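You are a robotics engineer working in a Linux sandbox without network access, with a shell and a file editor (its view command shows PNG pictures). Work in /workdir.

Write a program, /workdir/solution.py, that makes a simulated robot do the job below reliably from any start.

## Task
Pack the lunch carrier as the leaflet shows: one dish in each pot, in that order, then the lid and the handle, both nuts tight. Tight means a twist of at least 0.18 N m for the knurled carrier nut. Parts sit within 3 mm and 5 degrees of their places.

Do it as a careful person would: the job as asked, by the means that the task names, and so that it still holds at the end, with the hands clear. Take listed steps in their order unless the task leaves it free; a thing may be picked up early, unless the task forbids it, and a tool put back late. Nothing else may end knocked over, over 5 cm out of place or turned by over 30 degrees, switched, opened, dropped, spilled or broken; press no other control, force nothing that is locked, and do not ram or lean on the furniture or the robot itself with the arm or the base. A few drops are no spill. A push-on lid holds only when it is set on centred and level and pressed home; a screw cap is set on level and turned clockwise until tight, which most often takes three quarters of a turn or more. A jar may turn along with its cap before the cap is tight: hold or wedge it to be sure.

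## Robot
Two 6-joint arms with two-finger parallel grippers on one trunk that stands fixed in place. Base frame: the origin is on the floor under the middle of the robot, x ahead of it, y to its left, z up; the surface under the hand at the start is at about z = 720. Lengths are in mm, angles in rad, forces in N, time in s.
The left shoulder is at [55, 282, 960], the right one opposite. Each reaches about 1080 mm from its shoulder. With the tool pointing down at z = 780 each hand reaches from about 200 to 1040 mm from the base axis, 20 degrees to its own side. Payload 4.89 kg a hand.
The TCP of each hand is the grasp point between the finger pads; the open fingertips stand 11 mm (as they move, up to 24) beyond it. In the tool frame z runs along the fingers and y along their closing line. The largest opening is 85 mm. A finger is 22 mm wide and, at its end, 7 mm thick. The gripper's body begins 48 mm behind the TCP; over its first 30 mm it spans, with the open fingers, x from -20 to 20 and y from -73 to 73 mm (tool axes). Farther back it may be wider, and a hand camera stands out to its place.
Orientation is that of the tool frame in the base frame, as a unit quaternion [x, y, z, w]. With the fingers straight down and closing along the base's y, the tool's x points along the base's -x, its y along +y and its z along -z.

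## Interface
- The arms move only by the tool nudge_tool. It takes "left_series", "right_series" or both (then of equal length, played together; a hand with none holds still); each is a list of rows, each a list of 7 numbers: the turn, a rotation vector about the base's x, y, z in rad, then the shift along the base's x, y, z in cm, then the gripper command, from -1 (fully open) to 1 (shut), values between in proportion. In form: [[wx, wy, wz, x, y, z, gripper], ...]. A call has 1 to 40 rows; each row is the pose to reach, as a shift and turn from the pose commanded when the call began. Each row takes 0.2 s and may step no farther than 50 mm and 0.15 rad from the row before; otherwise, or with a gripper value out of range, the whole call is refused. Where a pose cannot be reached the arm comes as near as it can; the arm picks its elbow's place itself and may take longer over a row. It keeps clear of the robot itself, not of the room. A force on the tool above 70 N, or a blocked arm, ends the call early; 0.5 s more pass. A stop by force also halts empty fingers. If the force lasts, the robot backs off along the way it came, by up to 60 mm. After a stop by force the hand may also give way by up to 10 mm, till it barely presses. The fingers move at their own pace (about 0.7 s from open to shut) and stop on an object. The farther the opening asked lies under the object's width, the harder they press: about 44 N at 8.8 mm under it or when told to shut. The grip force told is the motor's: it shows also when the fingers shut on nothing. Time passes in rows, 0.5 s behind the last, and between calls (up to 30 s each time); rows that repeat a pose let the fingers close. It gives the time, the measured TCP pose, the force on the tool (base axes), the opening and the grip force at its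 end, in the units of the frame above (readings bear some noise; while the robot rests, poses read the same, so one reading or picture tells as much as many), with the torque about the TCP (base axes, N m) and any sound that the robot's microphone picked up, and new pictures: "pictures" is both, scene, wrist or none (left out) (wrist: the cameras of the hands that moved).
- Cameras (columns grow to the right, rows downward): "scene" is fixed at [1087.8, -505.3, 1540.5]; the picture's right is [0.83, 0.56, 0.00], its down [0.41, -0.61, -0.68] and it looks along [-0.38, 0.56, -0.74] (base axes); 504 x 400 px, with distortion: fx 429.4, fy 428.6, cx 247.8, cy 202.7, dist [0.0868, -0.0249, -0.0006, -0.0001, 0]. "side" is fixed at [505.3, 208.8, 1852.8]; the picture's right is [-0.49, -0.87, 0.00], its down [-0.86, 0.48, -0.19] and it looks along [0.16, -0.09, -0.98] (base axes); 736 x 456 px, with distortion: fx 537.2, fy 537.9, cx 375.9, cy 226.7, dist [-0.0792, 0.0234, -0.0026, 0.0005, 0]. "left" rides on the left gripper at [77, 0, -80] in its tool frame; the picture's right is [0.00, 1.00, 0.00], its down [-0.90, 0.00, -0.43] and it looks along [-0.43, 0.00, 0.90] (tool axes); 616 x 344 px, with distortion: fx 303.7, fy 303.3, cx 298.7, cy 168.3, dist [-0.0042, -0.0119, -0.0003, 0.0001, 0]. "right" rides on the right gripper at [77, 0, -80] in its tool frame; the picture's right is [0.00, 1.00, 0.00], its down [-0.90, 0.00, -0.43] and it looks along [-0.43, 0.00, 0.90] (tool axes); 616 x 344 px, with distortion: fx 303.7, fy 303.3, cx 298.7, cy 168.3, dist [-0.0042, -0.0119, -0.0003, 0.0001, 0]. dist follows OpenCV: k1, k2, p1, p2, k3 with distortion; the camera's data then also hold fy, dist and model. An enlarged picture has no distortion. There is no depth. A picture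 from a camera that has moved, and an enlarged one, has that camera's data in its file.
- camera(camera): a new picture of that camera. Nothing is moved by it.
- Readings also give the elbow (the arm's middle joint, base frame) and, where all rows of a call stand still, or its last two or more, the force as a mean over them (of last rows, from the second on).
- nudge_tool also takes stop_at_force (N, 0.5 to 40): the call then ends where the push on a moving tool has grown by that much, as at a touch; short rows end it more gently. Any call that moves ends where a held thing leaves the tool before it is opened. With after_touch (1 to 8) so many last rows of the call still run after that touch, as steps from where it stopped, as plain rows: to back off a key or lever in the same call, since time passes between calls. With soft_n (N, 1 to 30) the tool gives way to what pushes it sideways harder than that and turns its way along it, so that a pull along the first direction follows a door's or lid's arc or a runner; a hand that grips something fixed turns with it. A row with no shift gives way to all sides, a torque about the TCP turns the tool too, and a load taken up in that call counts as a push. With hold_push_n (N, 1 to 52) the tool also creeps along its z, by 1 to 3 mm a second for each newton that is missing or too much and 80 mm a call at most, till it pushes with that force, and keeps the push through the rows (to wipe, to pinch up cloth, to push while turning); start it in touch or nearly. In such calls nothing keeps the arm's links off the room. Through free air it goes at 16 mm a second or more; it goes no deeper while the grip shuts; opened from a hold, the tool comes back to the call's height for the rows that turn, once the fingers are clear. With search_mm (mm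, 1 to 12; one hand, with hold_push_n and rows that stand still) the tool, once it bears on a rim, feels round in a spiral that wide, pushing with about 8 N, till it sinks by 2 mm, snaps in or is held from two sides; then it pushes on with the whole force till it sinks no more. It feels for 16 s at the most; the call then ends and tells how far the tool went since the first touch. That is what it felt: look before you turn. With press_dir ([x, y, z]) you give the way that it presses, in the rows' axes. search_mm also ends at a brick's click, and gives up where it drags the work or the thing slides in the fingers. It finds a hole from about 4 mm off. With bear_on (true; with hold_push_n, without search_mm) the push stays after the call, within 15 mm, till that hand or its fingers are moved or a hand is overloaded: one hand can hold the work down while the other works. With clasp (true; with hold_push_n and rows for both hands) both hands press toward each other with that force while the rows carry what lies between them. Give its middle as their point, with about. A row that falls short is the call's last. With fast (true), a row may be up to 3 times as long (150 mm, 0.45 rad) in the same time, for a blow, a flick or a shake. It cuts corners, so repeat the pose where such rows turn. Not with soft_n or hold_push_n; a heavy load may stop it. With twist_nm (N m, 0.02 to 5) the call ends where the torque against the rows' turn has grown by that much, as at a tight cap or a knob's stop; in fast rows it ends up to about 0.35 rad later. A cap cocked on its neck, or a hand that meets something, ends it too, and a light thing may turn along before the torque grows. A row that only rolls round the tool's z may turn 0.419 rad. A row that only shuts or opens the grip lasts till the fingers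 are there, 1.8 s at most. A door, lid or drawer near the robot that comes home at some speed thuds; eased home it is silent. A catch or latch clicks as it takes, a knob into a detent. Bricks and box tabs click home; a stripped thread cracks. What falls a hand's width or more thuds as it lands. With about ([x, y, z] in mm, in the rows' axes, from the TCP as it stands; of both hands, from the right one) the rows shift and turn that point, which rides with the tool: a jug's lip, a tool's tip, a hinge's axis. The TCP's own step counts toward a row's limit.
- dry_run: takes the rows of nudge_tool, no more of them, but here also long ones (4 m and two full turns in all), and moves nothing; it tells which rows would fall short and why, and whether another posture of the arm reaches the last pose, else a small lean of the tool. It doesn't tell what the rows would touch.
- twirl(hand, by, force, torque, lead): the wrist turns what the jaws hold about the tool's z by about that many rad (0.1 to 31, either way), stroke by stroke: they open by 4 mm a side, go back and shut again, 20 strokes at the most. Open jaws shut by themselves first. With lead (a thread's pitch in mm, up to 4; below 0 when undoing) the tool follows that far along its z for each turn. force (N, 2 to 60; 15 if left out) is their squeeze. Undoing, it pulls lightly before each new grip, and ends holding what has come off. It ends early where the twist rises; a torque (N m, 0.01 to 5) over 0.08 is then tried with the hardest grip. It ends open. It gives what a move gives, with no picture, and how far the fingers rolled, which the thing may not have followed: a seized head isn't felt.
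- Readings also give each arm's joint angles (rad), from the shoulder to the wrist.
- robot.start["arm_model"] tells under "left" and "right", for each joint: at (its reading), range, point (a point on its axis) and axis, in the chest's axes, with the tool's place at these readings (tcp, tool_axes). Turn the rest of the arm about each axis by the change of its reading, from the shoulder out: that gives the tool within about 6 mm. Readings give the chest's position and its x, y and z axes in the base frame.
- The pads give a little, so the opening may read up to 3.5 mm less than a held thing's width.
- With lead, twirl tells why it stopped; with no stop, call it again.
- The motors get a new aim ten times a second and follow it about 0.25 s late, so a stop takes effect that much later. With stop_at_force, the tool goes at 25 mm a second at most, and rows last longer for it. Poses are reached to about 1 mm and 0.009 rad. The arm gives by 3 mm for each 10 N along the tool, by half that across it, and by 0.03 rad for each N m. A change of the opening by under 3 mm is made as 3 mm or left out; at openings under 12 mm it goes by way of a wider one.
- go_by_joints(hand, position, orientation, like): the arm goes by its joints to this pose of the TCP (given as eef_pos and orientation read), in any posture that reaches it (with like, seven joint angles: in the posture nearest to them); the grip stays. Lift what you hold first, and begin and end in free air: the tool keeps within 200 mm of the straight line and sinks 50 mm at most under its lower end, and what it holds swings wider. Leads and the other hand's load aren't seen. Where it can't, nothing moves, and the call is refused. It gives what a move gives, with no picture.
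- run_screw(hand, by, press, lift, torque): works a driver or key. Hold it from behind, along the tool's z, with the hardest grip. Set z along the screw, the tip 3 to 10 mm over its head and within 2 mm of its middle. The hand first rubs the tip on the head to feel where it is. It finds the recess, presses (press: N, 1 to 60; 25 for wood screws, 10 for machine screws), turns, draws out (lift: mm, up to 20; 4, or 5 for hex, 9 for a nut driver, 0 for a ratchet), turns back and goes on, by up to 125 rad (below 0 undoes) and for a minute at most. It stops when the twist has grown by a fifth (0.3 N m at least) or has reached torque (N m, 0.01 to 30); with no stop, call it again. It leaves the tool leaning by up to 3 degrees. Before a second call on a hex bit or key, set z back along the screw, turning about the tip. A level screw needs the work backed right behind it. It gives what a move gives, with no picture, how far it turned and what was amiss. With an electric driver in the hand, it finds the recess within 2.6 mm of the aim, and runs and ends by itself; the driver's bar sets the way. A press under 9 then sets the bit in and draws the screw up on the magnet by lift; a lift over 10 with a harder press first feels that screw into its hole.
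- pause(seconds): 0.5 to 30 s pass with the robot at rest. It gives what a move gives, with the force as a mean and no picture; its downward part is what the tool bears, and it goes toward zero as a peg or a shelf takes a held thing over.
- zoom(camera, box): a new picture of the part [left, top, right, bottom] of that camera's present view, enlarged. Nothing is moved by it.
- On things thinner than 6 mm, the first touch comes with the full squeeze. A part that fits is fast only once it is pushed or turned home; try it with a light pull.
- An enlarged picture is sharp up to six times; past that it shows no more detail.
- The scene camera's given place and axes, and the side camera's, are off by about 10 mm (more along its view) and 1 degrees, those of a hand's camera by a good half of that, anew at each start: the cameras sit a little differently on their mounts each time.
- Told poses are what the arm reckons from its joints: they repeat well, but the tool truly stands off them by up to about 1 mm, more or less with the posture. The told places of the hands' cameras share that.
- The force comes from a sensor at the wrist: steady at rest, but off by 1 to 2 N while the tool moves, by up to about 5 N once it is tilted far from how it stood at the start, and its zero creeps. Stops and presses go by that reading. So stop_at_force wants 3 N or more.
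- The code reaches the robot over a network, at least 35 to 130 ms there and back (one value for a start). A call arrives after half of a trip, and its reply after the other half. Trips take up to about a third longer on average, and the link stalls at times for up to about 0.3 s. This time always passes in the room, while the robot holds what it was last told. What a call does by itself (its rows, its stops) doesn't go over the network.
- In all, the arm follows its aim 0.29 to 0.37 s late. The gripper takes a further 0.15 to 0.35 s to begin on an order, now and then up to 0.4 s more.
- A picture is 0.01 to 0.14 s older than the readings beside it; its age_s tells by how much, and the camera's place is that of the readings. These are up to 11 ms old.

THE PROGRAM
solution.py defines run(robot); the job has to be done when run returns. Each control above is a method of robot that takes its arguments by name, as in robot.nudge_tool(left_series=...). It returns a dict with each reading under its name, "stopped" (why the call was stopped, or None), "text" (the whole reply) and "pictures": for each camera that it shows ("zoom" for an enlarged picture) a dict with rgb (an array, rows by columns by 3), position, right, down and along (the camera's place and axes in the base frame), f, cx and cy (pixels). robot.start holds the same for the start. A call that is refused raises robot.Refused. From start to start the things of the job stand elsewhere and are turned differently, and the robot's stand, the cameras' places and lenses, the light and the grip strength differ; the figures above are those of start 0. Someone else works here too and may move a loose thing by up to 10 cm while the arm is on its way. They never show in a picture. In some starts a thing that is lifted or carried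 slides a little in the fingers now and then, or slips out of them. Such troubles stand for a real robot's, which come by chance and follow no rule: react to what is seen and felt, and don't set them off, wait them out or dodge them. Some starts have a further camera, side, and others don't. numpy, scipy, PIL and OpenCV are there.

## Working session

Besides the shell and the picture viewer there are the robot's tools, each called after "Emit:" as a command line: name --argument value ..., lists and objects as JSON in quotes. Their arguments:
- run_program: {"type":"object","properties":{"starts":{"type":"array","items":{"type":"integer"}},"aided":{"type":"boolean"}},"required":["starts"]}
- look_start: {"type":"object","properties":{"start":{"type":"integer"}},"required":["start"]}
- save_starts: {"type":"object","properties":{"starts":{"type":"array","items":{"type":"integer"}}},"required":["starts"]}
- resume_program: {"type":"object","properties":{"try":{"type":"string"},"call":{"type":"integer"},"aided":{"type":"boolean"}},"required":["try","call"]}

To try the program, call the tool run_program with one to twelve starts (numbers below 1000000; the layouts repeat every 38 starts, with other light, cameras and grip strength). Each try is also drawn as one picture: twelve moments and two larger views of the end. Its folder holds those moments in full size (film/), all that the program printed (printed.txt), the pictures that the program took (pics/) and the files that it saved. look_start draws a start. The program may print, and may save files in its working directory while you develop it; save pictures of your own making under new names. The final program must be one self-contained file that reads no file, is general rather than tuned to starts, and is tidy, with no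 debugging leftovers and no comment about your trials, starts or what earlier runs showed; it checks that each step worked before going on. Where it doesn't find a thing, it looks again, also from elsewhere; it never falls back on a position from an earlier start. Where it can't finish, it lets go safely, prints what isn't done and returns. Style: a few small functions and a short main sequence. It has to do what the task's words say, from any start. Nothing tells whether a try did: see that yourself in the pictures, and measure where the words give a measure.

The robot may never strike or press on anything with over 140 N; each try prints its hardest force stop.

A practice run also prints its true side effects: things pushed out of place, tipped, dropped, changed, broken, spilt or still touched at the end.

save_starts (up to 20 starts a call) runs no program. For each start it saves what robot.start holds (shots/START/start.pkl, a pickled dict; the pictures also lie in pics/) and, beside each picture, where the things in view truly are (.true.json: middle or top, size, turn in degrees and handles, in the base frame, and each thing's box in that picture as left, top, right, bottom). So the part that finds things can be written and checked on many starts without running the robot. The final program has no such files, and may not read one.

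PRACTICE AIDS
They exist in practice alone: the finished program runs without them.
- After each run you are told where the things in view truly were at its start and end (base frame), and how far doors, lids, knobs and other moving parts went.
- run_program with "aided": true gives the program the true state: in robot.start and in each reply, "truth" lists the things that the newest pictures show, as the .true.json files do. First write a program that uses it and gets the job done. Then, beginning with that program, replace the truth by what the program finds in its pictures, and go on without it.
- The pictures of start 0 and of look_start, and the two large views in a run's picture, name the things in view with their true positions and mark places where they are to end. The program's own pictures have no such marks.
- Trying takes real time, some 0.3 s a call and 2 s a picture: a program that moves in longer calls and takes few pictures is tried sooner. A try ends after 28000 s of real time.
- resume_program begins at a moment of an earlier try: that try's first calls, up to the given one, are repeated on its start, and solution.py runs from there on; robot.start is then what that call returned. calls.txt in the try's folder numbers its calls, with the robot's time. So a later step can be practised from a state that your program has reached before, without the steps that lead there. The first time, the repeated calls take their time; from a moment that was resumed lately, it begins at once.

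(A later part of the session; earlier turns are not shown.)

```bash
cd /workdir && ls runs | tail -15 && ls runs/020_start130 && grep -n "FASTEN" runs/020_start130/log.txt && sed -n '/FASTEN/,$p' runs/020_start130/log.txt | cut -c1-220 | head -120
```

```text
019_start17
019_start19
019_start35
020_start120
020_start122
020_start130
020_start132
020_start133
020_start135
020_start138
020_start139
020_start145
020_start146
020_start147
020_start149
calls.txt
film
film.png
log.pkl
log.txt
pics
printed.txt
solution.py
154:[ 561   984 p167] FASTEN
[ 561   984 p167] FASTEN
[ 565   988 p169]  see handle left match 0.85 [806.6 153.  879.6] yaw -88.2 tilt 0.0 ERR [0.6 1.  0.2] yaw -0.2 tilt 0.0 0.1s
[ 565   988 p169]    carrier 0.75 [807.3 152.3 729.5] yaw -88.0 tilt 0.0 ERR [ 1.3  1.3 -0.8] yaw 0.0 tilt 0.0
[ 565   988 p169] PACK nut
[ 565   988 p169] PLAN nut 1 ('right', array([-0. , -0.2,  0. ]), array([ 0.18, -0.09,  1.08])) 1.4s
[ 570  1000 p171]  see handle right match 0.90 [805.9 153.3 879.6] yaw -88.2 tilt 0.0 ERR [-0.1  1.3  0.2] yaw -0.2 tilt 0.0 0.1s
[ 570  1000 p171]    carrier 0.82 [806.9 152.4 729.5] yaw -87.9 tilt 0.0 ERR [ 0.9  1.4 -0.8] yaw 0.1 tilt 0.0
[ 574  1005 p173]  see nut right match 0.96 [880.4 -85.3 730.1] yaw 4.4 tilt 0.0 ERR [0.4 1.7 0.1] yaw 0.0 tilt 0.0 0.1s
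[ 578  1010 p174]  see nut right match 0.95 [880.4 -85.3 729.8] yaw 3.1 tilt 0.0 ERR [ 0.4  1.7 -0.2] yaw 0.0 tilt 0.0 0.1s
[ 586  1024 p175]    load ['nut 0.98', 'frame 0.82'] w 26.9 17.3 d [0.11 0.05 0.24] [-1.46  0.77  0.  ] frame d [-0.15  0.5 ] |  [ 0.4  0.9 -0.6] yaw 0.0 tilt 0.6 |  [ 0.7  1.9 -0.8] yaw -0.0 tilt 0.0
[ 589  1029 p175]    stop right stopped in row 10 (right hand): the force on the tool change [807.4, 80.2, 932.6] [-1.4, -1.2, 0.4] 26.9 []
[ 592  1032 p176]    load ['nut 0.98', 'frame 0.84'] w 26.9 17.7 d [-0.41 -0.02  0.3 ] [-0.11  1.    0.  ] frame d [0.38 0.42] |  [ 0.1  1.  -0. ] yaw 0.0 tilt 0.9 |  [ 1.1  2.3 -0.8] yaw -0.2 tilt 0.0
[ 597  1041 p176]    stop right stopped in row 5 (right hand): the force on the tool changed [807.4, 79.2, 921.5] [-0.3, -0.7, 1.1] 26.9 []
[ 597  1041 p176]    release nut [ 69.64  -0.49 160.63] gf 17.0
[ 605  1051 p178]  see handle right match 0.89 [806.  153.8 879.6] yaw -88.3 tilt 0.0 ERR [-0.   1.8  0.2] yaw -0.3 tilt 0.0 0.1s
[ 605  1051 p178]    carrier 0.83 [807.  152.8 729.3] yaw -88.1 tilt 0.0 ERR [ 1.   1.8 -0.9] yaw -0.1 tilt 0.0
[ 609  1056 p180]  see nut right match 0.96 [809.4  84.5 889. ] yaw 55.7 tilt 0.0 ERR [ 0.4  1.5 -1. ] yaw 0.0 tilt 0.0 0.1s
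[ 609  1056 p180] PACK nut
[ 609  1056 p180] PLAN nut 1 ('left', array([-0.,  0.,  0.]), array([ 0.  , -0.  , -1.54])) 1.6s
[ 614  1066 p182]  see handle left match 0.87 [807.  153.2 879.1] yaw -87.9 tilt 0.7 ERR [ 0.8  0.8 -0.3] yaw 0.1 tilt 0.7 0.1s
[ 614  1066 p182]    carrier 0.78 [807.4 152.4 729.1] yaw -88.0 tilt 0.0 ERR [ 1.4  1.4 -1.2] yaw -0.0 tilt 0.0
[ 618  1071 p184]  see nut left match 0.00 [877.6  40.7 730.5] yaw -2.2 tilt 0.0 ERR [0.6 1.7 0.5] yaw 0.0 tilt 0.0 1.2s
[ 622  1076 p186]  see nut left match 0.94 [878.9  40.6 728.3] yaw 6.5 tilt 0.0 ERR [ 1.9  1.6 -1.7] yaw 0.0 tilt 0.0 0.1s
[ 626  1082 p187]  see nut left match 0.94 [878.7  40.7 728.5] yaw 7.1 tilt 0.0 ERR [ 1.7  1.7 -1.5] yaw 0.0 tilt 0.0 0.1s
[ 634  1096 p188]    load ['nut 0.99', 'frame 0.78'] w 26.9 16.8 d [-1.    0.24  1.48] [-0.69 -0.49 -0.  ] frame d [-0.46  2.56] |  [ 0.3  1.5 -0.3] yaw 0.0 tilt 0.5 |  [ 0.9  4.  -1.2] yaw 0.2 tilt 0.0
[ 637  1101 p188]    stop left stopped in row 8 (left hand): the force on the tool changed  [804.4, 221.5, 932.2] [-0.6, 0.5, 1.4] 26.9 []
[ 640  1104 p189]    load ['nut 0.99', 'frame 0.78'] w 26.9 17.1 d [-0.27 -0.17  0.25] [ 0.44  0.49 -0.  ] frame d [-0.53  2.93] |  [0.3 1.2 0.7] yaw 0.0 tilt -0.1 |  [ 0.4  6.9 -1.2] yaw 0.3 tilt 0.0
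[ 643  1108 p189]    stop left stopped in row 7 (left hand): the force on the tool changed  [804.1, 226.3, 932.1] [-0.4, 0.6, 1.1] 26.9 []
[ 646  1111 p190]    load ['nut 0.99', 'frame 0.77'] w 26.9 17.1 d [ 0.29 -0.22  0.02] [-0.25 -0.26 -0.  ] frame d [ 0.32 -2.19] |  [0.2 1.4 0.1] yaw 0.0 tilt 0.3 |  [ 0.7  4.7 -1.2] yaw 0.5 tilt 0.0
[ 649  1116 p190]    stop left stopped in row 8 (left hand): the force on the tool changed  [804.3, 221.3, 932.1] [-1.1, 0.9, 1.3] 26.9 []
[ 652  1118 p191]    load ['nut 0.99', 'frame 0.79'] w 26.9 17.2 d [-0.13  0.24 -0.07] [-0.09 -0.16  0.  ] frame d [-0.41  2.7 ] |  [0.1 0.8 0.1] yaw 0.0 tilt 0.4 |  [ 0.3  7.4 -1.2] yaw 0.3 tilt 0.0
[ 655  1123 p191]    stop left stopped in row 7 (left hand): the force on the tool changed  [805.1, 225.7, 932.3] [-0.5, 0.7, 1.1] 26.9 []
[ 658  1125 p192]    load ['nut 0.99', 'frame 0.56'] w 26.9 17.2 d [ 0.05 -0.21  0.29] [0.45 0.33 0.  ] frame d [-0.82  2.25] |  [-0.4  0.9  0.7] yaw 0.0 tilt -0.3 |  [-0.5  9.7 -1.2] yaw 0.1 tilt 0.0
[ 661  1130 p192]    stop left stopped in row 8 (left hand): the force on the tool changed  [802.8, 228.1, 930.5] [-0.7, 1.4, -0.5] 26.9 []
[ 664  1133 p193]    load ['nut 1.00', 'frame 0.50'] w 26.9 17.4 d [-0.58  0.08  0.08] [ 0.05  0.2  -0.  ] frame d [-0.56  2.32] |  [0.1 1.2 0.9] yaw 0.0 tilt 0.2 |  [-1.1 12.  -1.2] yaw -0.3 tilt 0.0
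[ 669  1143 p193]    release nut [-70.65  -0.66 158.42] gf 17.9
[ 670  1145 p193]    stop left  [802.8, 232.1, 916.6] [-1.1, 0.7, 0.6] 34.8 ['heard: thud']
[ 677  1155 p195]  see handle left match 0.82 [807.3 153.2 878.2] yaw -87.7 tilt 0.8 ERR [ 1.2  0.8 -1.2] yaw 0.3 tilt 0.8 3.4s
[ 677  1155 p195]    carrier 0.74 [807.3 152.2 728.9] yaw -88.0 tilt 0.0 ERR [ 1.3  1.2 -1.3] yaw 0.0 tilt 0.0
[ 681  1165 p197]  see nut left match 0.71 [801.4 218.9 868.8] yaw -111.6 tilt 10.6 ERR [ -6.2 136.4 -21.3] yaw 0.0 tilt 10.6 1.6s
[ 681  1165 p197] PLAN nut 1 ('left', array([-0.16,  0.14, -1.26]), array([-0.1 , -0.03, -1.27])) 0.9s
[ 685  1171 p199]  see handle left match 0.84 [806.9 152.8 878.7] yaw -88.1 tilt 0.0 ERR [ 0.9  0.8 -0.7] yaw -0.1 tilt 0.0 0.1s
[ 685  1171 p199]    carrier 0.78 [807.1 152.4 729.2] yaw -87.9 tilt 0.0 ERR [ 1.1  1.4 -1.1] yaw 0.1 tilt 0.0
[ 689  1176 p201]  see nut left match 0.66 [801.4 218.9 868.2] yaw 94.0 tilt 11.3 ERR [ -6.1 136.4 -21.9] yaw 0.0 tilt 11.3 1.3s
[ 693  1184 p202]  see nut left match 0.64 [802.1 222.5 865.6] yaw 64.7 tilt 12.7 ERR [ -5.7 138.2 -24.6] yaw 0.0 tilt 12.7 2.0s
[ 696  1193 p202] >>> Trying again: the fingers missed the nut.
[ 703  1202 p204]  see handle left match 0.84 [807.8 151.8 879.4] yaw -88.6 tilt 0.0 ERR [ 0.8  1.8 -0. ] yaw 0.4 tilt 0.0 3.2s
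[ 703  1202 p204]    carrier 0.81 [807.2 152.3 729.9] yaw -88.2 tilt 0.0 ERR [ 1.2  1.3 -0.4] yaw -0.2 tilt 0.0
[ 707  1211 p206]  see nut left match 0.63 [803.2 216.4 868.8] yaw 162.9 tilt 12.8 ERR [ -4.4 134.4 -21.4] yaw 0.0 tilt 12.8 1.9s
[ 707  1211 p206] PLAN nut 1 ('left', array([-0.12,  0.19, -1.27]), array([-0.  , -0.  , -1.54])) 1.0s
[ 711  1217 p208]  see handle left match 0.83 [808.8 151.8 877.7] yaw -88.8 tilt 0.0 ERR [ 1.8  1.8 -1.7] yaw 0.2 tilt 0.0 0.2s
[ 711  1217 p208]    carrier 0.79 [807.2 152.4 729.6] yaw -88.2 tilt 0.0 ERR [ 1.2  1.4 -0.6] yaw -0.2 tilt 0.0
[ 715  1223 p210]  see nut left match 0.70 [803.3 217.9 868.1] yaw 99.8 tilt 10.7 ERR [ -4.2 135.2 -22. ] yaw 0.0 tilt 10.7 1.6s
[ 719  1230 p211]  see nut left match 0.60 [805.7 221.5 865.6] yaw 13.7 tilt 11.2 ERR [ -3.  137.  -24.6] yaw 0.0 tilt 11.2 2.3s
[ 719  1230 p211] >>> Trying again: the nut has shifted.
[ 726  1242 p213]  see handle left match 0.83 [808.1 152.2 879. ] yaw -88.6 tilt 0.0 ERR [ 1.1  2.2 -0.4] yaw 0.4 tilt 0.0 3.7s
[ 726  1242 p213]    carrier 0.81 [807.2 152.4 729.9] yaw -88.0 tilt 0.0 ERR [ 1.2  1.4 -0.3] yaw -0.0 tilt 0.0
[ 730  1251 p215]  see nut left match 0.67 [803.5 217.8 868.2] yaw 97.5 tilt 9.9 ERR [ -4.1 135.1 -21.9] yaw 0.0 tilt 9.9 1.6s
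[ 730  1251 p215] PLAN nut 1 ('left', array([-0.04,  0.17,  1.6 ]), array([0.  , 0.  , 1.87])) 1.1s
[ 734  1258 p217]  see handle left match 0.84 [808.5 151.9 878.1] yaw -88.6 tilt 0.0 ERR [ 1.5  1.9 -1.3] yaw 0.4 tilt 0.0 0.1s
[ 734  1258 p217]    carrier 0.81 [807.2 152.4 729.6] yaw -88.2 tilt 0.0 ERR [ 1.2  1.4 -0.6] yaw -0.2 tilt 0.0
[ 738  1263 p219]  see nut left match 0.59 [810.4 219.1 863.3] yaw -42.8 tilt 15.3 ERR [ -0.6 135.6 -26.9] yaw 0.0 tilt 15.3 1.6s
[ 742  1268 p221]  see nut left match 0.68 [804.3 219.1 866.7] yaw 122.8 tilt 8.7 ERR [ -3.5 135.8 -23.4] yaw 0.0 tilt 8.7 1.3s
[ 746  1276 p222]  see nut left match 0.59 [805.3 218.4 867.9] yaw -127.8 tilt 0.0 ERR [ -3.7 135.4 -22.1] yaw 0.0 tilt 0.0 2.2s
[ 749  1285 p222] >>> Trying again: the fingers missed the nut.
[ 756  1295 p224]  see handle left match 0.88 [807.5 150.9 878.4] yaw -88.5 tilt 1.1 ERR [ 1.3  1.5 -1. ] yaw -0.5 tilt 1.1 0.1s
[ 756  1295 p224]    carrier 0.76 [807.2 152.2 729. ] yaw -87.9 tilt 0.0 ERR [ 1.2  1.2 -1.2] yaw 0.1 tilt 0.0
[ 760  1300 p226]  see nut left match 0.65 [803.7 220.2 866.5] yaw -34.4 tilt 9.2 ERR [ -5.4 135.9 -23.6] yaw 0.0 tilt 9.2 1.3s
[ 760  1300 p226] PLAN nut 1 ('left', array([ 0.16, -0.02, -1.54]), array([ 0.  , -0.  , -1.27])) 1.1s
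[ 764  1306 p228]  see handle left match 0.86 [807.1 151.2 878.6] yaw -87.8 tilt 0.0 ERR [ 1.1  1.2 -0.8] yaw 0.2 tilt 0.0 0.1s
[ 764  1306 p228]    carrier 0.79 [807.3 152.2 728.8] yaw -87.9 tilt 0.0 ERR [ 1.3  1.2 -1.5] yaw 0.1 tilt 0.0
[ 768  1312 p230]  see nut left match 0.64 [803.8 220.7 865.8] yaw -94.6 tilt 11.1 ERR [ -5.3 136.2 -24.3] yaw 0.0 tilt 11.1 1.4s
[ 772  1319 p231]  see nut left match 0.58 [802.2 218.4 868.4] yaw -11.3 tilt 0.0 ERR [ -6.8 135.4 -21.6] yaw 0.0 tilt 0.0 2.0s
[ 775  1328 p231] >>> Trying again: the fingers missed the nut.
[ 782  1338 p233]  see handle left match 0.82 [806.2 151.5 878.2] yaw -87.6 tilt 0.0 ERR [ 1.2  1.5 -1.2] yaw 0.4 tilt 0.0 0.1s
[ 782  1338 p233]    carrier 0.75 [807.  152.4 728.5] yaw -87.5 tilt 0.0 ERR [ 1.   1.4 -1.7] yaw 0.5 tilt 0.0
[ 786  1344 p235]  see nut left match 0.67 [801.3 219.  867.2] yaw -84.8 tilt 6.7 ERR [ -6.9 135.5 -22.9] yaw 0.0 tilt 6.7 1.6s
[ 786  1344 p235] PLAN nut 1 ('left', array([-0.13,  0.08, -1.53]), array([0.2 , 0.01, 1.61])) 1.1s
[ 790  1350 p237]  see handle left match 0.84 [806.2 151.5 878.7] yaw -87.7 tilt 0.0 ERR [ 1.2  1.5 -0.7] yaw 0.3 tilt 0.0 4.4s
[ 790  1350 p237]    carrier 0.76 [807.1 152.4 728.5] yaw -87.5 tilt 0.0 ERR [ 1.1  1.4 -1.7] yaw 0.5 tilt 0.0
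[ 794  1360 p239]  see nut left match 0.62 [798.2 218.6 866.3] yaw 82.6 tilt 17.0 ERR [ -8.5 135.4 -24.1] yaw 0.0 tilt 17.0 1.7s
[ 798  1368 p240]  see nut left match 0.66 [798.6 218.2 865.1] yaw -88.3 tilt 18.0 ERR [ -8.  135.4 -25.3] yaw 0.0 tilt 18.0 2.3s
[ 801  1377 p240] >>> Trying again: the fingers missed the nut.
[ 809  1388 p242]  see handle left match 0.83 [806.4 151.3 879.7] yaw -88.4 tilt 0.0 ERR [0.4 1.3 0.3] yaw -0.4 tilt 0.0 3.6s
[ 809  1388 p242]    carrier 0.77 [807.  152.6 729.1] yaw -87.7 tilt 0.0 ERR [ 1.   1.6 -1.2] yaw 0.3 tilt 0.0
[ 813  1397 p244]  see nut left match 0.63 [804.1 217.7 867.7] yaw 18.0 tilt 0.0 ERR [ -4.9 134.7 -22.3] yaw 0.0 tilt 0.0 1.2s
[ 813  1397 p244] PLAN nut 1 ('left', array([-0.1 , -0.  , -1.52]), array([0.1 , 0.  , 1.61])) 0.8s
[ 817  1403 p246]  see handle left match 0.85 [807.4 151.3 878.3] yaw -88.4 tilt 0.0 ERR [ 1.4  1.3 -1. ] yaw -0.4 tilt 0.0 0.1s
[ 817  1403 p246]    carrier 0.79 [807.  152.4 729.3] yaw -87.6 tilt 0.0 ERR [ 1.   1.4 -1. ] yaw 0.4 tilt 0.0
[ 821  1408 p248]  see nut left match 0.67 [803.3 219.5 866.4] yaw 47.8 tilt 8.0 ERR [ -5.  135.6 -23.7] yaw 0.0 tilt 8.0 1.4s
[ 825  1416 p249]  see nut left match 0.66 [803.7 221.2 865.6] yaw 16.0 tilt 12.9 ERR [ -4.7 136.6 -24.6] yaw 0.0 tilt 12.9 1.9s
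[ 828  1424 p249] >>> Trying again: the fingers missed the nut.
[ 836  1436 p251]  see handle left match 0.79 [807.2 151.5 879.2] yaw -88.8 tilt 0.0 ERR [ 1.2  1.5 -0.1] yaw 0.2 tilt 0.0 0.1s
[ 836  1436 p251]    carrier 0.79 [807.2 152.5 729.3] yaw -88.0 tilt 0.0 ERR [ 1.2  1.5 -0.9] yaw 0.0 tilt 0.0
[ 840  1442 p253]  see nut left match 0.69 [803.2 218.  867.3] yaw 42.9 tilt 9.8 ERR [ -4.4 135.  -22.8] yaw 0.0 tilt 9.8 1.9s
[ 840  1442 p253] PLAN nut 1 ('left', array([0.  , 0.17, 1.63]), array([ 0.  , -0.  ,  1.34])) 1.1s
[ 844  1448 p255]  see handle left match 0.85 [807.2 151.1 879.7] yaw -88.5 tilt 0.6 ERR [1.1 0.8 0.3] yaw 0.5 tilt 0.6 4.1s
[ 844  1448 p255]    carrier 0.77 [807.1 152.4 729.7] yaw -88.0 tilt 0.0 ERR [ 1.1  1.4 -0.5] yaw 0.0 tilt 0.0
[ 848  1458 p257]  see nut left match 0.69 [810.4 219.5 863.1] yaw -92.2 tilt 17.8 ERR [ -0.9 135.8 -27.3] yaw 0.0 tilt 17.8 1.6s
[ 848  1458 p257] >>> Trying again: the nut has shifted.
[ 852  1463 p259]  see handle left match 0.85 [807.  151.1 880. ] yaw -88.8 tilt 0.0 ERR [1.  1.1 0.6] yaw 0.2 tilt 0.0 0.2s
[ 852  1463 p259]    carrier 0.78 [807.1 152.4 729.7] yaw -87.9 tilt 0.0 ERR [ 1.1  1.4 -0.5] yaw 0.1 tilt 0.0
[ 856  1468 p261]  see nut left match 0.75 [800.6 222.1 873.2] yaw 53.2 tilt 94.5 ERR [ -2.1 134.2 -25.4] yaw 0.0 tilt 94.5 1.4s
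[ 856  1468 p261] PLAN nut 1 None 0.1s
[ 856  1468 p261] PLAN nut 3 None 0.1s
[ 856  1468 p261] PLAN nut 12 None 0.1s
[ 856  1468 p261] >>> Trying again: no way to grasp the nut.
[ 860  1474 p263]  see handle left match 0.82 [806.7 151.3 879.7] yaw -88.8 tilt 0.0 ERR [0.7 1.3 0.3] yaw 0.2 tilt 0.0 4.2s
[ 860  1474 p263]    carrier 0.80 [806.8 152.5 729.5] yaw -87.8 tilt 0.0 ERR [ 0.8  1.5 -0.7] yaw 0.2 tilt 0.0
[ 864  1483 p265]  see nut left match 0.67 [809.5 219.2 864.6] yaw -87.5 tilt 16.6 ERR [ -1.7 135.7 -25.8] yaw 0.0 tilt 16.6 1.1s
[ 864  1483 p265] PLAN nut 1 ('left', array([-0.05, -0.29,  1.65]), array([-0.1 , -0.03,  1.87])) 0.8s
[ 868  1489 p267]  see handle left match 0.83 [807.1 151.3 879.3] yaw -88.8 tilt 0.0 ERR [ 1.1  1.3 -0.1] yaw 0.2 tilt 0.0 0.2s
[ 868  1489 p267]    carrier 0.79 [807.  152.4 729.3] yaw -87.8 tilt 0.0 ERR [ 1.   1.4 -1. ] yaw 0.2 tilt 0.0
[ 872  1494 p269]  see nut left match 0.66 [809.3 219.7 863.9] yaw -90.1 tilt 14.3 ERR [ -1.6 135.9 -26.4] yaw 0.0 tilt 14.3 1.1s
[ 876  1502 p270]  see nut left match 0.54 [809.4 218.9 866.8] yaw -93.2 tilt 21.1 ERR [ -2.4 135.8 -23.8] yaw 0.0 tilt 21.1 1.9s
[ 879  1510 p270] >>> Trying again: the fingers missed the nut.
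[ 886  1520 p272]  see handle left match 0.79 [806.  151.9 879.6] yaw -87.9 tilt 0.0 ERR [1.  0.9 0.2] yaw 0.1 tilt 0.0 3.4s
[ 886  1520 p272]    carrier 0.77 [806.9 152.5 728.8] yaw -87.2 tilt 0.0 ERR [ 0.9  1.5 -1.5] yaw 0.8 tilt 0.0
[ 890  1529 p274]  see nut left match 0.75 [801.9 219.8 866.6] yaw 54.1 tilt 7.8 ERR [ -6.3 136.1 -23.5] yaw 0.0 tilt 7.8 1.4s
[ 890  1529 p274] PLAN nut 1 ('left', array([-0.19, -0.01, -1.19]), array([-0.27,  0.14, -2.05])) 1.1s
```

```bash
cd /workdir && sed -n '/FASTEN/,$p' runs/020_start146/log.txt | cut -c1-220 | head -120
```

```text
[ 523   887 p152] FASTEN
[ 528   896 p154]  see handle right match 0.83 [808.7  -0.6 878.9] yaw -89.0 tilt 0.0 ERR [ 1.7 -1.6 -0.5] yaw 0.0 tilt 0.0 0.3s
[ 528   896 p154]    carrier 0.77 [808.7  -1.5 728.9] yaw -88.7 tilt 0.0 ERR [ 1.7 -1.5 -1.4] yaw 0.3 tilt 0.0
[ 528   896 p154] PACK nut
[ 528   896 p154] PLAN nut 1 ('right', array([ 0.01, -0.08, -0.01]), array([ 0.58, -0.55,  0.81])) 0.3s
[ 532   901 p156]  see handle right match 0.83 [808.4  -0.5 879.3] yaw -89.0 tilt 0.0 ERR [ 1.4 -1.5 -0.1] yaw 0.0 tilt 0.0 0.1s
[ 532   901 p156]    carrier 0.75 [808.4  -1.4 729.3] yaw -88.7 tilt 0.0 ERR [ 1.4 -1.4 -0.9] yaw 0.3 tilt 0.0
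[ 536   906 p158]  see nut right match 0.92 [ 920.3 -191.8  723.2] yaw 0.5 tilt 41.2 ERR [ 1.6 -0.9 -0.8] yaw 0.0 tilt 0.2 0.1s
[ 540   912 p159]  see nut right match 0.87 [ 920.3 -191.9  723.1] yaw 5.7 tilt 41.0 ERR [ 1.5 -1.  -0.9] yaw 0.0 tilt 0.0 0.2s
[ 545   923 p159]    stop right stopped in row 6 (right hand): the held thing left the tool; [928.3, -192.5, 985.4] [0.6, 0.6, 0.5] 22.0 ['heard: thud']
[ 545   923 p159] >>> Trying again: the nut slipped out of the fingers.
[ 550   929 p161]  see handle right match 0.85 [808.6  -0.3 879. ] yaw -89.0 tilt 0.0 ERR [ 1.6 -1.3 -0.4] yaw 0.0 tilt 0.0 0.1s
[ 550   929 p161]    carrier 0.76 [808.7  -1.2 729. ] yaw -88.8 tilt 0.0 ERR [ 1.7 -1.2 -1.2] yaw 0.2 tilt 0.0
[ 554   935 p163]  see nut right match 0.38 [ 937.9 -204.8  737.2] yaw -5.9 tilt 68.6 ERR [-11.5  16.7  12.2] yaw 0.0 tilt -111.4 1.8s
[ 558   941 p165]  see nut right match 0.47 [ 948.7 -207.2  720.6] yaw -39.8 tilt 61.9 ERR [-4.8 16.4 -3.6] yaw 0.0 tilt -118.1 2.2s
[ 562   947 p167]  see nut right match 0.66 [811.7 -65.1 858.7] yaw -103.9 tilt 0.0 ERR [-27.3  48.9 128.7] yaw 0.0 tilt 0.0 2.0s
[ 562   947 p167] >>> Trying again: the nut was not where it had been.
[ 566   953 p169]  see handle right match 0.83 [808.6  -0.2 879.1] yaw -89.0 tilt 0.0 ERR [ 1.6 -1.2 -0.3] yaw 0.0 tilt 0.0 0.1s
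[ 566   953 p169]    carrier 0.75 [808.7  -1.2 729.2] yaw -88.7 tilt 0.0 ERR [ 1.7 -1.2 -1.1] yaw 0.3 tilt 0.0
[ 570   958 p171]  see nut right match 0.65 [803.3 -66.2 872.7] yaw 116.1 tilt 90.7 ERR [-28.5  51.3 134.6] yaw 0.0 tilt 90.7 1.2s
[ 570   958 p171] PLAN nut 1 None 0.1s
[ 570   958 p171] PLAN nut 3 None 0.1s
[ 570   958 p171] PLAN nut 12 None 0.1s
[ 570   958 p171] >>> Trying again: no way to grasp the nut.
[ 574   963 p173]  see handle right match 0.87 [808.6  -0.4 878.7] yaw -88.9 tilt 0.0 ERR [ 1.6 -1.4 -0.7] yaw 0.1 tilt 0.0 0.1s
[ 574   963 p173]    carrier 0.76 [808.6  -1.4 728.8] yaw -88.8 tilt 0.0 ERR [ 1.6 -1.4 -1.5] yaw 0.2 tilt 0.0
[ 578   968 p175]  see nut right match 0.60 [805.1 -55.2 853.2] yaw 9.8 tilt 63.6 ERR [-33.   51.7 118.8] yaw 0.0 tilt 63.6 1.4s
[ 578   968 p175] PLAN nut 1 ('right', array([1.1 , 0.13, 1.61]), array([-0.  , -0.  ,  1.33])) 0.6s
[ 582   974 p177]  see handle right match 0.85 [808.5  -0.3 879.1] yaw -88.9 tilt 0.0 ERR [ 1.5 -1.3 -0.3] yaw 0.1 tilt 0.0 0.1s
[ 582   974 p177]    carrier 0.75 [808.5  -1.5 729.2] yaw -88.7 tilt 0.0 ERR [ 1.5 -1.5 -1. ] yaw 0.3 tilt 0.0
[ 586   979 p179]  see nut right match 0.60 [807.8 -64.  862.4] yaw 107.2 tilt 18.2 ERR [-29.1  48.7 132. ] yaw 0.0 tilt 18.2 1.1s
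[ 586   979 p179] >>> Trying again: the nut has shifted.
[ 590   984 p181]  see handle right match 0.86 [808.7  -0.4 879. ] yaw -89.0 tilt 0.0 ERR [ 1.7 -1.4 -0.4] yaw 0.0 tilt 0.0 0.1s
[ 590   984 p181]    carrier 0.75 [808.8  -1.4 729. ] yaw -88.8 tilt 0.0 ERR [ 1.8 -1.4 -1.2] yaw 0.2 tilt 0.0
[ 594   989 p183]  see nut right match 0.74 [814.7 -63.5 856. ] yaw -12.2 tilt 5.2 ERR [-24.6  49.9 126. ] yaw 0.0 tilt 5.2 1.5s
[ 594   989 p183] PLAN nut 1 ('right', array([1.07, 0.16, 1.77]), array([ 0.97, -0.24,  1.33])) 1.2s
[ 598   996 p185]  see handle right match 0.86 [808.8  -0.3 878.7] yaw -89.0 tilt 0.0 ERR [ 1.8 -1.3 -0.7] yaw 0.0 tilt 0.0 0.1s
[ 598   996 p185]    carrier 0.77 [808.8  -1.2 728.7] yaw -88.7 tilt 0.0 ERR [ 1.8 -1.2 -1.5] yaw 0.3 tilt 0.0
[ 602  1001 p187]  see nut right match 0.58 [802.3 -57.8 859.2] yaw 52.3 tilt 67.5 ERR [-30.9  51.6 124.3] yaw 0.0 tilt 67.5 1.6s
[ 606  1006 p189]  see nut right match 0.66 [808.5 -67.6 867.3] yaw -113.0 tilt 0.0 ERR [-30.5  46.4 137.3] yaw 0.0 tilt 0.0 1.4s
[ 606  1006 p189] >>> Trying again: the nut has shifted.
[ 610  1012 p191]  see handle right match 0.83 [809.2  -0.2 878.3] yaw -88.4 tilt 1.0 ERR [ 2.1 -1.8 -1.1] yaw 0.6 tilt 1.0 4.4s
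[ 610  1012 p191]    carrier 0.75 [808.7  -1.3 729.1] yaw -88.6 tilt 0.0 ERR [ 1.7 -1.3 -1.1] yaw 0.4 tilt 0.0
[ 614  1021 p193]  see nut right match 0.77 [804.6 -66.1 864.4] yaw 91.7 tilt 20.9 ERR [-31.6  47.4 133.9] yaw 0.0 tilt 20.9 1.3s
[ 614  1021 p193] PLAN nut 1 ('right', array([ 0.24,  0.24, -2.22]), array([-0.2 , -0.  ,  1.59])) 0.4s
[ 618  1027 p195]  see handle right match 0.85 [808.5  -0.3 879.1] yaw -89.0 tilt 0.0 ERR [ 1.5 -1.3 -0.2] yaw 0.0 tilt 0.0 0.2s
[ 618  1027 p195]    carrier 0.76 [808.7  -1.3 729.1] yaw -88.7 tilt 0.0 ERR [ 1.7 -1.3 -1.2] yaw 0.3 tilt 0.0
[ 622  1032 p197]  see nut right match 0.72 [804.5 -65.8 864.4] yaw -114.9 tilt 21.2 ERR [-31.6  47.6 133.9] yaw 0.0 tilt 21.2 1.2s
[ 626  1041 p198]  see nut right match 0.66 [807.9 -69.9 864.9] yaw 148.9 tilt 12.7 ERR [-30.   45.5 134.7] yaw 0.0 tilt 12.7 1.8s
[ 626  1041 p198] >>> Trying again: the nut has shifted.
[ 633  1055 p200]  see handle right match 0.86 [808.6  -0.4 879.2] yaw -88.7 tilt 0.5 ERR [ 1.5 -1.6 -0.2] yaw 0.3 tilt 0.5 0.1s
[ 633  1055 p200]    carrier 0.76 [808.5  -1.1 729.2] yaw -88.7 tilt 0.0 ERR [ 1.5 -1.1 -1. ] yaw 0.3 tilt 0.0
[ 637  1060 p202]  see nut right match 0.70 [802.7 -70.2 877.4] yaw 126.9 tilt 97.9 ERR [-30.   48.6 138.3] yaw 0.0 tilt 97.9 1.5s
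[ 637  1060 p202] PLAN nut 1 None 0.2s
[ 637  1060 p202] PLAN nut 3 None 0.1s
[ 637  1060 p202] PLAN nut 12 None 0.1s
[ 637  1060 p202] >>> Trying again: no way to grasp the nut.
[ 641  1066 p204]  see handle right match 0.85 [808.6  -0.3 879.1] yaw -89.0 tilt 0.0 ERR [ 1.6 -1.3 -0.2] yaw 0.0 tilt 0.0 0.1s
[ 641  1066 p204]    carrier 0.76 [808.6  -1.4 729.3] yaw -88.7 tilt 0.0 ERR [ 1.6 -1.4 -1. ] yaw 0.3 tilt 0.0
[ 645  1071 p206]  see nut right match 0.68 [802.8 -69.7 877.5] yaw -31.5 tilt 99.3 ERR [-29.9  49.2 138.2] yaw 0.0 tilt 99.3 1.7s
[ 645  1071 p206] PLAN nut 1 None 0.2s
[ 645  1071 p206] PLAN nut 3 None 0.2s
[ 645  1071 p206] PLAN nut 12 None 0.1s
[ 645  1071 p206] >>> Trying again: no way to grasp the nut.
[ 649  1077 p208]  see handle right match 0.85 [808.7  -0.3 878.8] yaw -88.9 tilt 0.0 ERR [ 1.7 -1.3 -0.6] yaw 0.1 tilt 0.0 0.1s
[ 649  1077 p208]    carrier 0.76 [808.7  -1.2 728.8] yaw -88.8 tilt 0.0 ERR [ 1.7 -1.2 -1.5] yaw 0.2 tilt 0.0
[ 653  1082 p210]  see nut right match 0.62 [802.7 -69.8 877.7] yaw -10.8 tilt 99.4 ERR [-30.   48.9 138.4] yaw 0.0 tilt 99.4 1.6s
[ 653  1082 p210] PLAN nut 1 None 0.1s
[ 653  1082 p210] PLAN nut 3 None 0.2s
[ 653  1082 p210] PLAN nut 12 None 0.1s
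[ 653  1082 p210] >>> Trying again: no way to grasp the nut.
[ 657  1088 p212]  see handle right match 0.84 [808.7  -0.3 879. ] yaw -89.0 tilt 0.0 ERR [ 1.7 -1.3 -0.4] yaw 0.0 tilt 0.0 0.1s
[ 657  1088 p212]    carrier 0.76 [808.7  -1.3 729.1] yaw -88.7 tilt 0.0 ERR [ 1.7 -1.3 -1.2] yaw 0.3 tilt 0.0
[ 661  1093 p214]  see nut right match 0.68 [802.9 -70.2 876.7] yaw -36.4 tilt 97.8 ERR [-29.9  48.7 137.6] yaw 0.0 tilt 97.8 1.3s
[ 661  1093 p214] PLAN nut 1 None 0.1s
[ 661  1093 p214] PLAN nut 3 None 0.1s
[ 661  1093 p214] PLAN nut 12 None 0.1s
[ 661  1093 p214] >>> Trying again: no way to grasp the nut.
[ 665  1099 p216]  see handle right match 0.85 [808.5  -0.2 879. ] yaw -88.9 tilt 0.0 ERR [ 1.5 -1.2 -0.3] yaw 0.1 tilt 0.0 0.1s
[ 665  1099 p216]    carrier 0.76 [808.6  -1.3 729.1] yaw -88.7 tilt 0.0 ERR [ 1.6 -1.3 -1.2] yaw 0.3 tilt 0.0
[ 669  1104 p218]  see nut right match 0.70 [802.8 -69.8 877.3] yaw 127.8 tilt 98.3 ERR [-30.1  49.2 138.2] yaw 0.0 tilt 98.3 1.3s
[ 669  1104 p218] PLAN nut 1 None 0.1s
[ 669  1104 p218] PLAN nut 3 None 0.1s
[ 669  1104 p218] PLAN nut 12 None 0.1s
[ 669  1104 p218] >>> Trying again: no way to grasp the nut.
[ 673  1109 p220]  see handle right match 0.85 [808.6  -0.4 879.1] yaw -89.0 tilt 0.0 ERR [ 1.6 -1.4 -0.3] yaw 0.0 tilt 0.0 0.1s
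[ 673  1109 p220]    carrier 0.76 [808.7  -1.4 729.1] yaw -88.8 tilt 0.0 ERR [ 1.7 -1.4 -1.1] yaw 0.2 tilt 0.0
[ 677  1114 p222]  see nut right match 0.69 [804.8 -65.6 864.7] yaw 92.9 tilt 20.8 ERR [-31.5  47.6 134.2] yaw 0.0 tilt 20.8 1.3s
[ 677  1114 p222] PLAN nut 1 ('right', array([0.35, 0.17, 0.92]), array([ 0.22, -0.21,  0.81])) 0.4s
[ 681  1119 p224]  see handle right match 0.82 [808.5  -0.5 879.2] yaw -89.0 tilt 0.0 ERR [ 1.5 -1.5 -0.2] yaw 0.0 tilt 0.0 5.0s
[ 681  1119 p224]    carrier 0.74 [808.5  -1.4 729.3] yaw -88.6 tilt 0.0 ERR [ 1.5 -1.4 -0.9] yaw 0.4 tilt 0.0
[ 685  1130 p226]  see nut right match 0.75 [805.  -65.8 863.8] yaw 65.9 tilt 20.1 ERR [-31.4  47.6 133.4] yaw 0.0 tilt 20.1 1.5s
[ 689  1137 p227]  see nut right match 0.65 [805.2 -65.5 863.6] yaw 68.6 tilt 20.7 ERR [-31.1  47.6 133.1] yaw 0.0 tilt 20.7 1.9s
[ 693  1147 p227]    stop right stopped in row 5 (right hand): the held thing left the tool; [812.7, -74.1, 933.6] [1.4, 1.4, -0.8] 23.6 []
[ 693  1147 p227] >>> Trying again: the nut slipped out of the fingers.
[ 693  1147 p227] >>> The job is not done: the nut could not be put in its place.
[ 697  1156 p227] >>> END 1156 s
```

```bash
cd /workdir && for s in 149 145 133 135 138 130 146 139; do echo "== $s"; awk '/PACK pork/{f=1} /PACK pot/{f=0} f' runs/020_start$s/log.txt | grep -v " see \|carrier" | cut -c1-200 | head -8; done; sed -n 225,240p runs/020_start149/calls.txt | cut -c1-250
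```

```text
== 149
[ 216   351 p73] PACK pork patty
[ 216   351 p73] PLAN pork patty 1 ('right', array([-0. , -0.1,  0. ]), array([ 0.07, -0.07,  0.8 ])) 0.5s
[ 236   396 p78]    stop right stopped in row 5 (right hand): the held thing left the tool; [846.3, -371.3, 758.6] [0.2, -0.4, 0.9] 50.8 []
[ 237   398 p78]    stop right stopped in row 5 (right hand): the held thing left the tool; [846.1, -371.3, 758.0] [0.1, 0.2, 0.5] 48.0 []
[ 237   398 p78] >>> Trying again: the fingers missed the pork patty.
[ 250   429 p82] PLAN pork patty 1 ('right', array([-0.44, -0.2 ,  1.32]), array([ 0.09, -0.05,  1.06])) 0.7s
[ 258   442 p86] >>> Trying again: the pork patty has shifted.
[ 268   470 p90] PLAN pork patty 1 ('right', array([-0.61, -0.22, -1.04]), array([ 0.09, -0.05,  1.06])) 0.6s
== 145
[ 274   446 p97] PACK pork patty
[ 274   446 p97] PLAN pork patty 1 ('right', array([-0.,  0.,  0.]), array([-0.  , -0.  ,  0.49])) 1.1s
[ 294   481 p102]    stop right stopped in row 5 (right hand): the held thing left the tool; [722.1, -344.5, 758.3] [-0.2, 0.8, 0.7] 51.2 []
[ 296   485 p102] >>> Trying again: the pork patty slipped out of the fingers.
[ 309   507 p106] PLAN pork patty 1 ('right', array([-0.03, -0.3 ,  0.  ]), array([-0.  ,  0.  , -0.82])) 1.6s
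[ 321   526 p111] >>> Trying again: the pork patty has shifted.
[ 334   549 p115] PLAN pork patty 1 ('right', array([-0.4 , -0.12,  0.73]), array([-0.  , -0.  ,  0.75])) 1.4s
[ 342   562 p119] >>> Trying again: the pork patty has shifted.
== 133
[ 231   348 p81] PACK pork patty
[ 231   348 p81] PLAN pork patty 1 ('right', array([-0. , -0.1,  0. ]), array([ 0.07, -0.07,  0.8 ])) 0.5s
[ 255   384 p87]    load ['pork patty 0.98', 'frame 0.91'] w 50.9 2.5 d [-0.32 -0.59 -0.31] [0. 0. 0.] frame d [ 0.52 -0.08] |  [-0.5 -0.5 -0.7] yaw 0.0 tilt 0.4 |  [-0.5 -1.  -0.2] yaw 0.1 tilt 0.0
[ 259   392 p87]    release pork patty [ 0.08  0.06 46.14] gf 2.9
== 135
[ 219   353 p73] PACK pork patty
[ 219   353 p73] PLAN pork patty 1 ('right', array([-0.,  0., -0.]), array([0. , 0. , 0.5])) 0.7s
[ 244   396 p79]    load ['pork patty 0.98', 'frame 0.89'] w 51.1 2.8 d [-0.32 -0.76 -0.26] [-0.  0. -0.] frame d [ 0.31 -0.25] |  [-0.8 -1.3 -0.5] yaw 0.0 tilt 0.2 |  [-0.4 -1.3 -0.4] yaw 0.3 tilt 0.
[ 248   404 p79]    release pork patty [ 0.34 -0.01 46.53] gf 2.7
== 138
[ 215   332 p73] PACK pork patty
[ 215   332 p73] PLAN pork patty 1 ('right', array([ 0., -0., -0.]), array([-0. ,  0. ,  0.4])) 0.8s
[ 240   382 p79]    load ['pork patty 0.97', 'frame 0.84'] w 51.6 2.3 d [-0.32 -1.35 -0.27] [ 0. -0.  0.] frame d [ 0.05 -0.47] |  [ 0.1 -1.7 -1.7] yaw 0.0 tilt 0.2 |  [-0.  -2.2 -0.7] yaw 0.7 tilt 0.
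[ 244   390 p79]    release pork patty [ 0.12 -0.29 46.27] gf 2.8
== 130
[ 263   415 p88] PACK pork patty
[ 263   415 p88] PLAN pork patty 1 ('left', array([-0.  , -0.  , -1.05]), array([ 0.  , -0.  , -0.49])) 2.2s
[ 287   461 p94]    load ['pork patty 0.98', 'frame 0.89'] w 50.4 3.9 d [-0.16  0.45 -0.12] [ 0. -0.  0.] frame d [ 0.   -0.61] |  [ 0.2  1.2 -0.6] yaw 0.0 tilt 0.1 |  [1.1 0.7 0.6] yaw -0.1 tilt 0.0
[ 291   469 p94]    release pork patty [ 0.16 -0.11 46.2 ] gf 3.6
== 146
[ 249   412 p82] PACK pork patty
[ 249   412 p82] PLAN pork patty 1 ('right', array([-0.,  0.,  0.]), array([ 0. ,  0. , -0.5])) 1.2s
[ 274   456 p88]    load ['pork patty 0.96', 'frame 0.87'] w 51.1 2.3 d [-0.05 -0.17 -0.04] [ 0. -0.  0.] frame d [-0.28 -0.03] |  [ 1.6 -1.5 -1.4] yaw 0.0 tilt 0.1 |  [ 1.4 -1.8 -0.1] yaw 0.3 tilt 0.
[ 278   465 p88]    release pork patty [-0.17 -0.36 45.89] gf 2.1
== 139
225 376.2 s zoom
226 378.6 s nudge_tool
227 380.1 s nudge_tool
228 381.8 s nudge_tool
229 382.0 s zoom
230 383.1 s nudge_tool
231 386.2 s nudge_tool
232 388.4 s nudge_tool
233 390.1 s nudge_tool
234 391.8 s nudge_tool
235 393.5 s nudge_tool
236 395.5 s nudge_tool
237 397.5 s nudge_tool
238 399.0 s nudge_tool
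239 401.1 s nudge_tool
240 402.9 s nudge_tool
```

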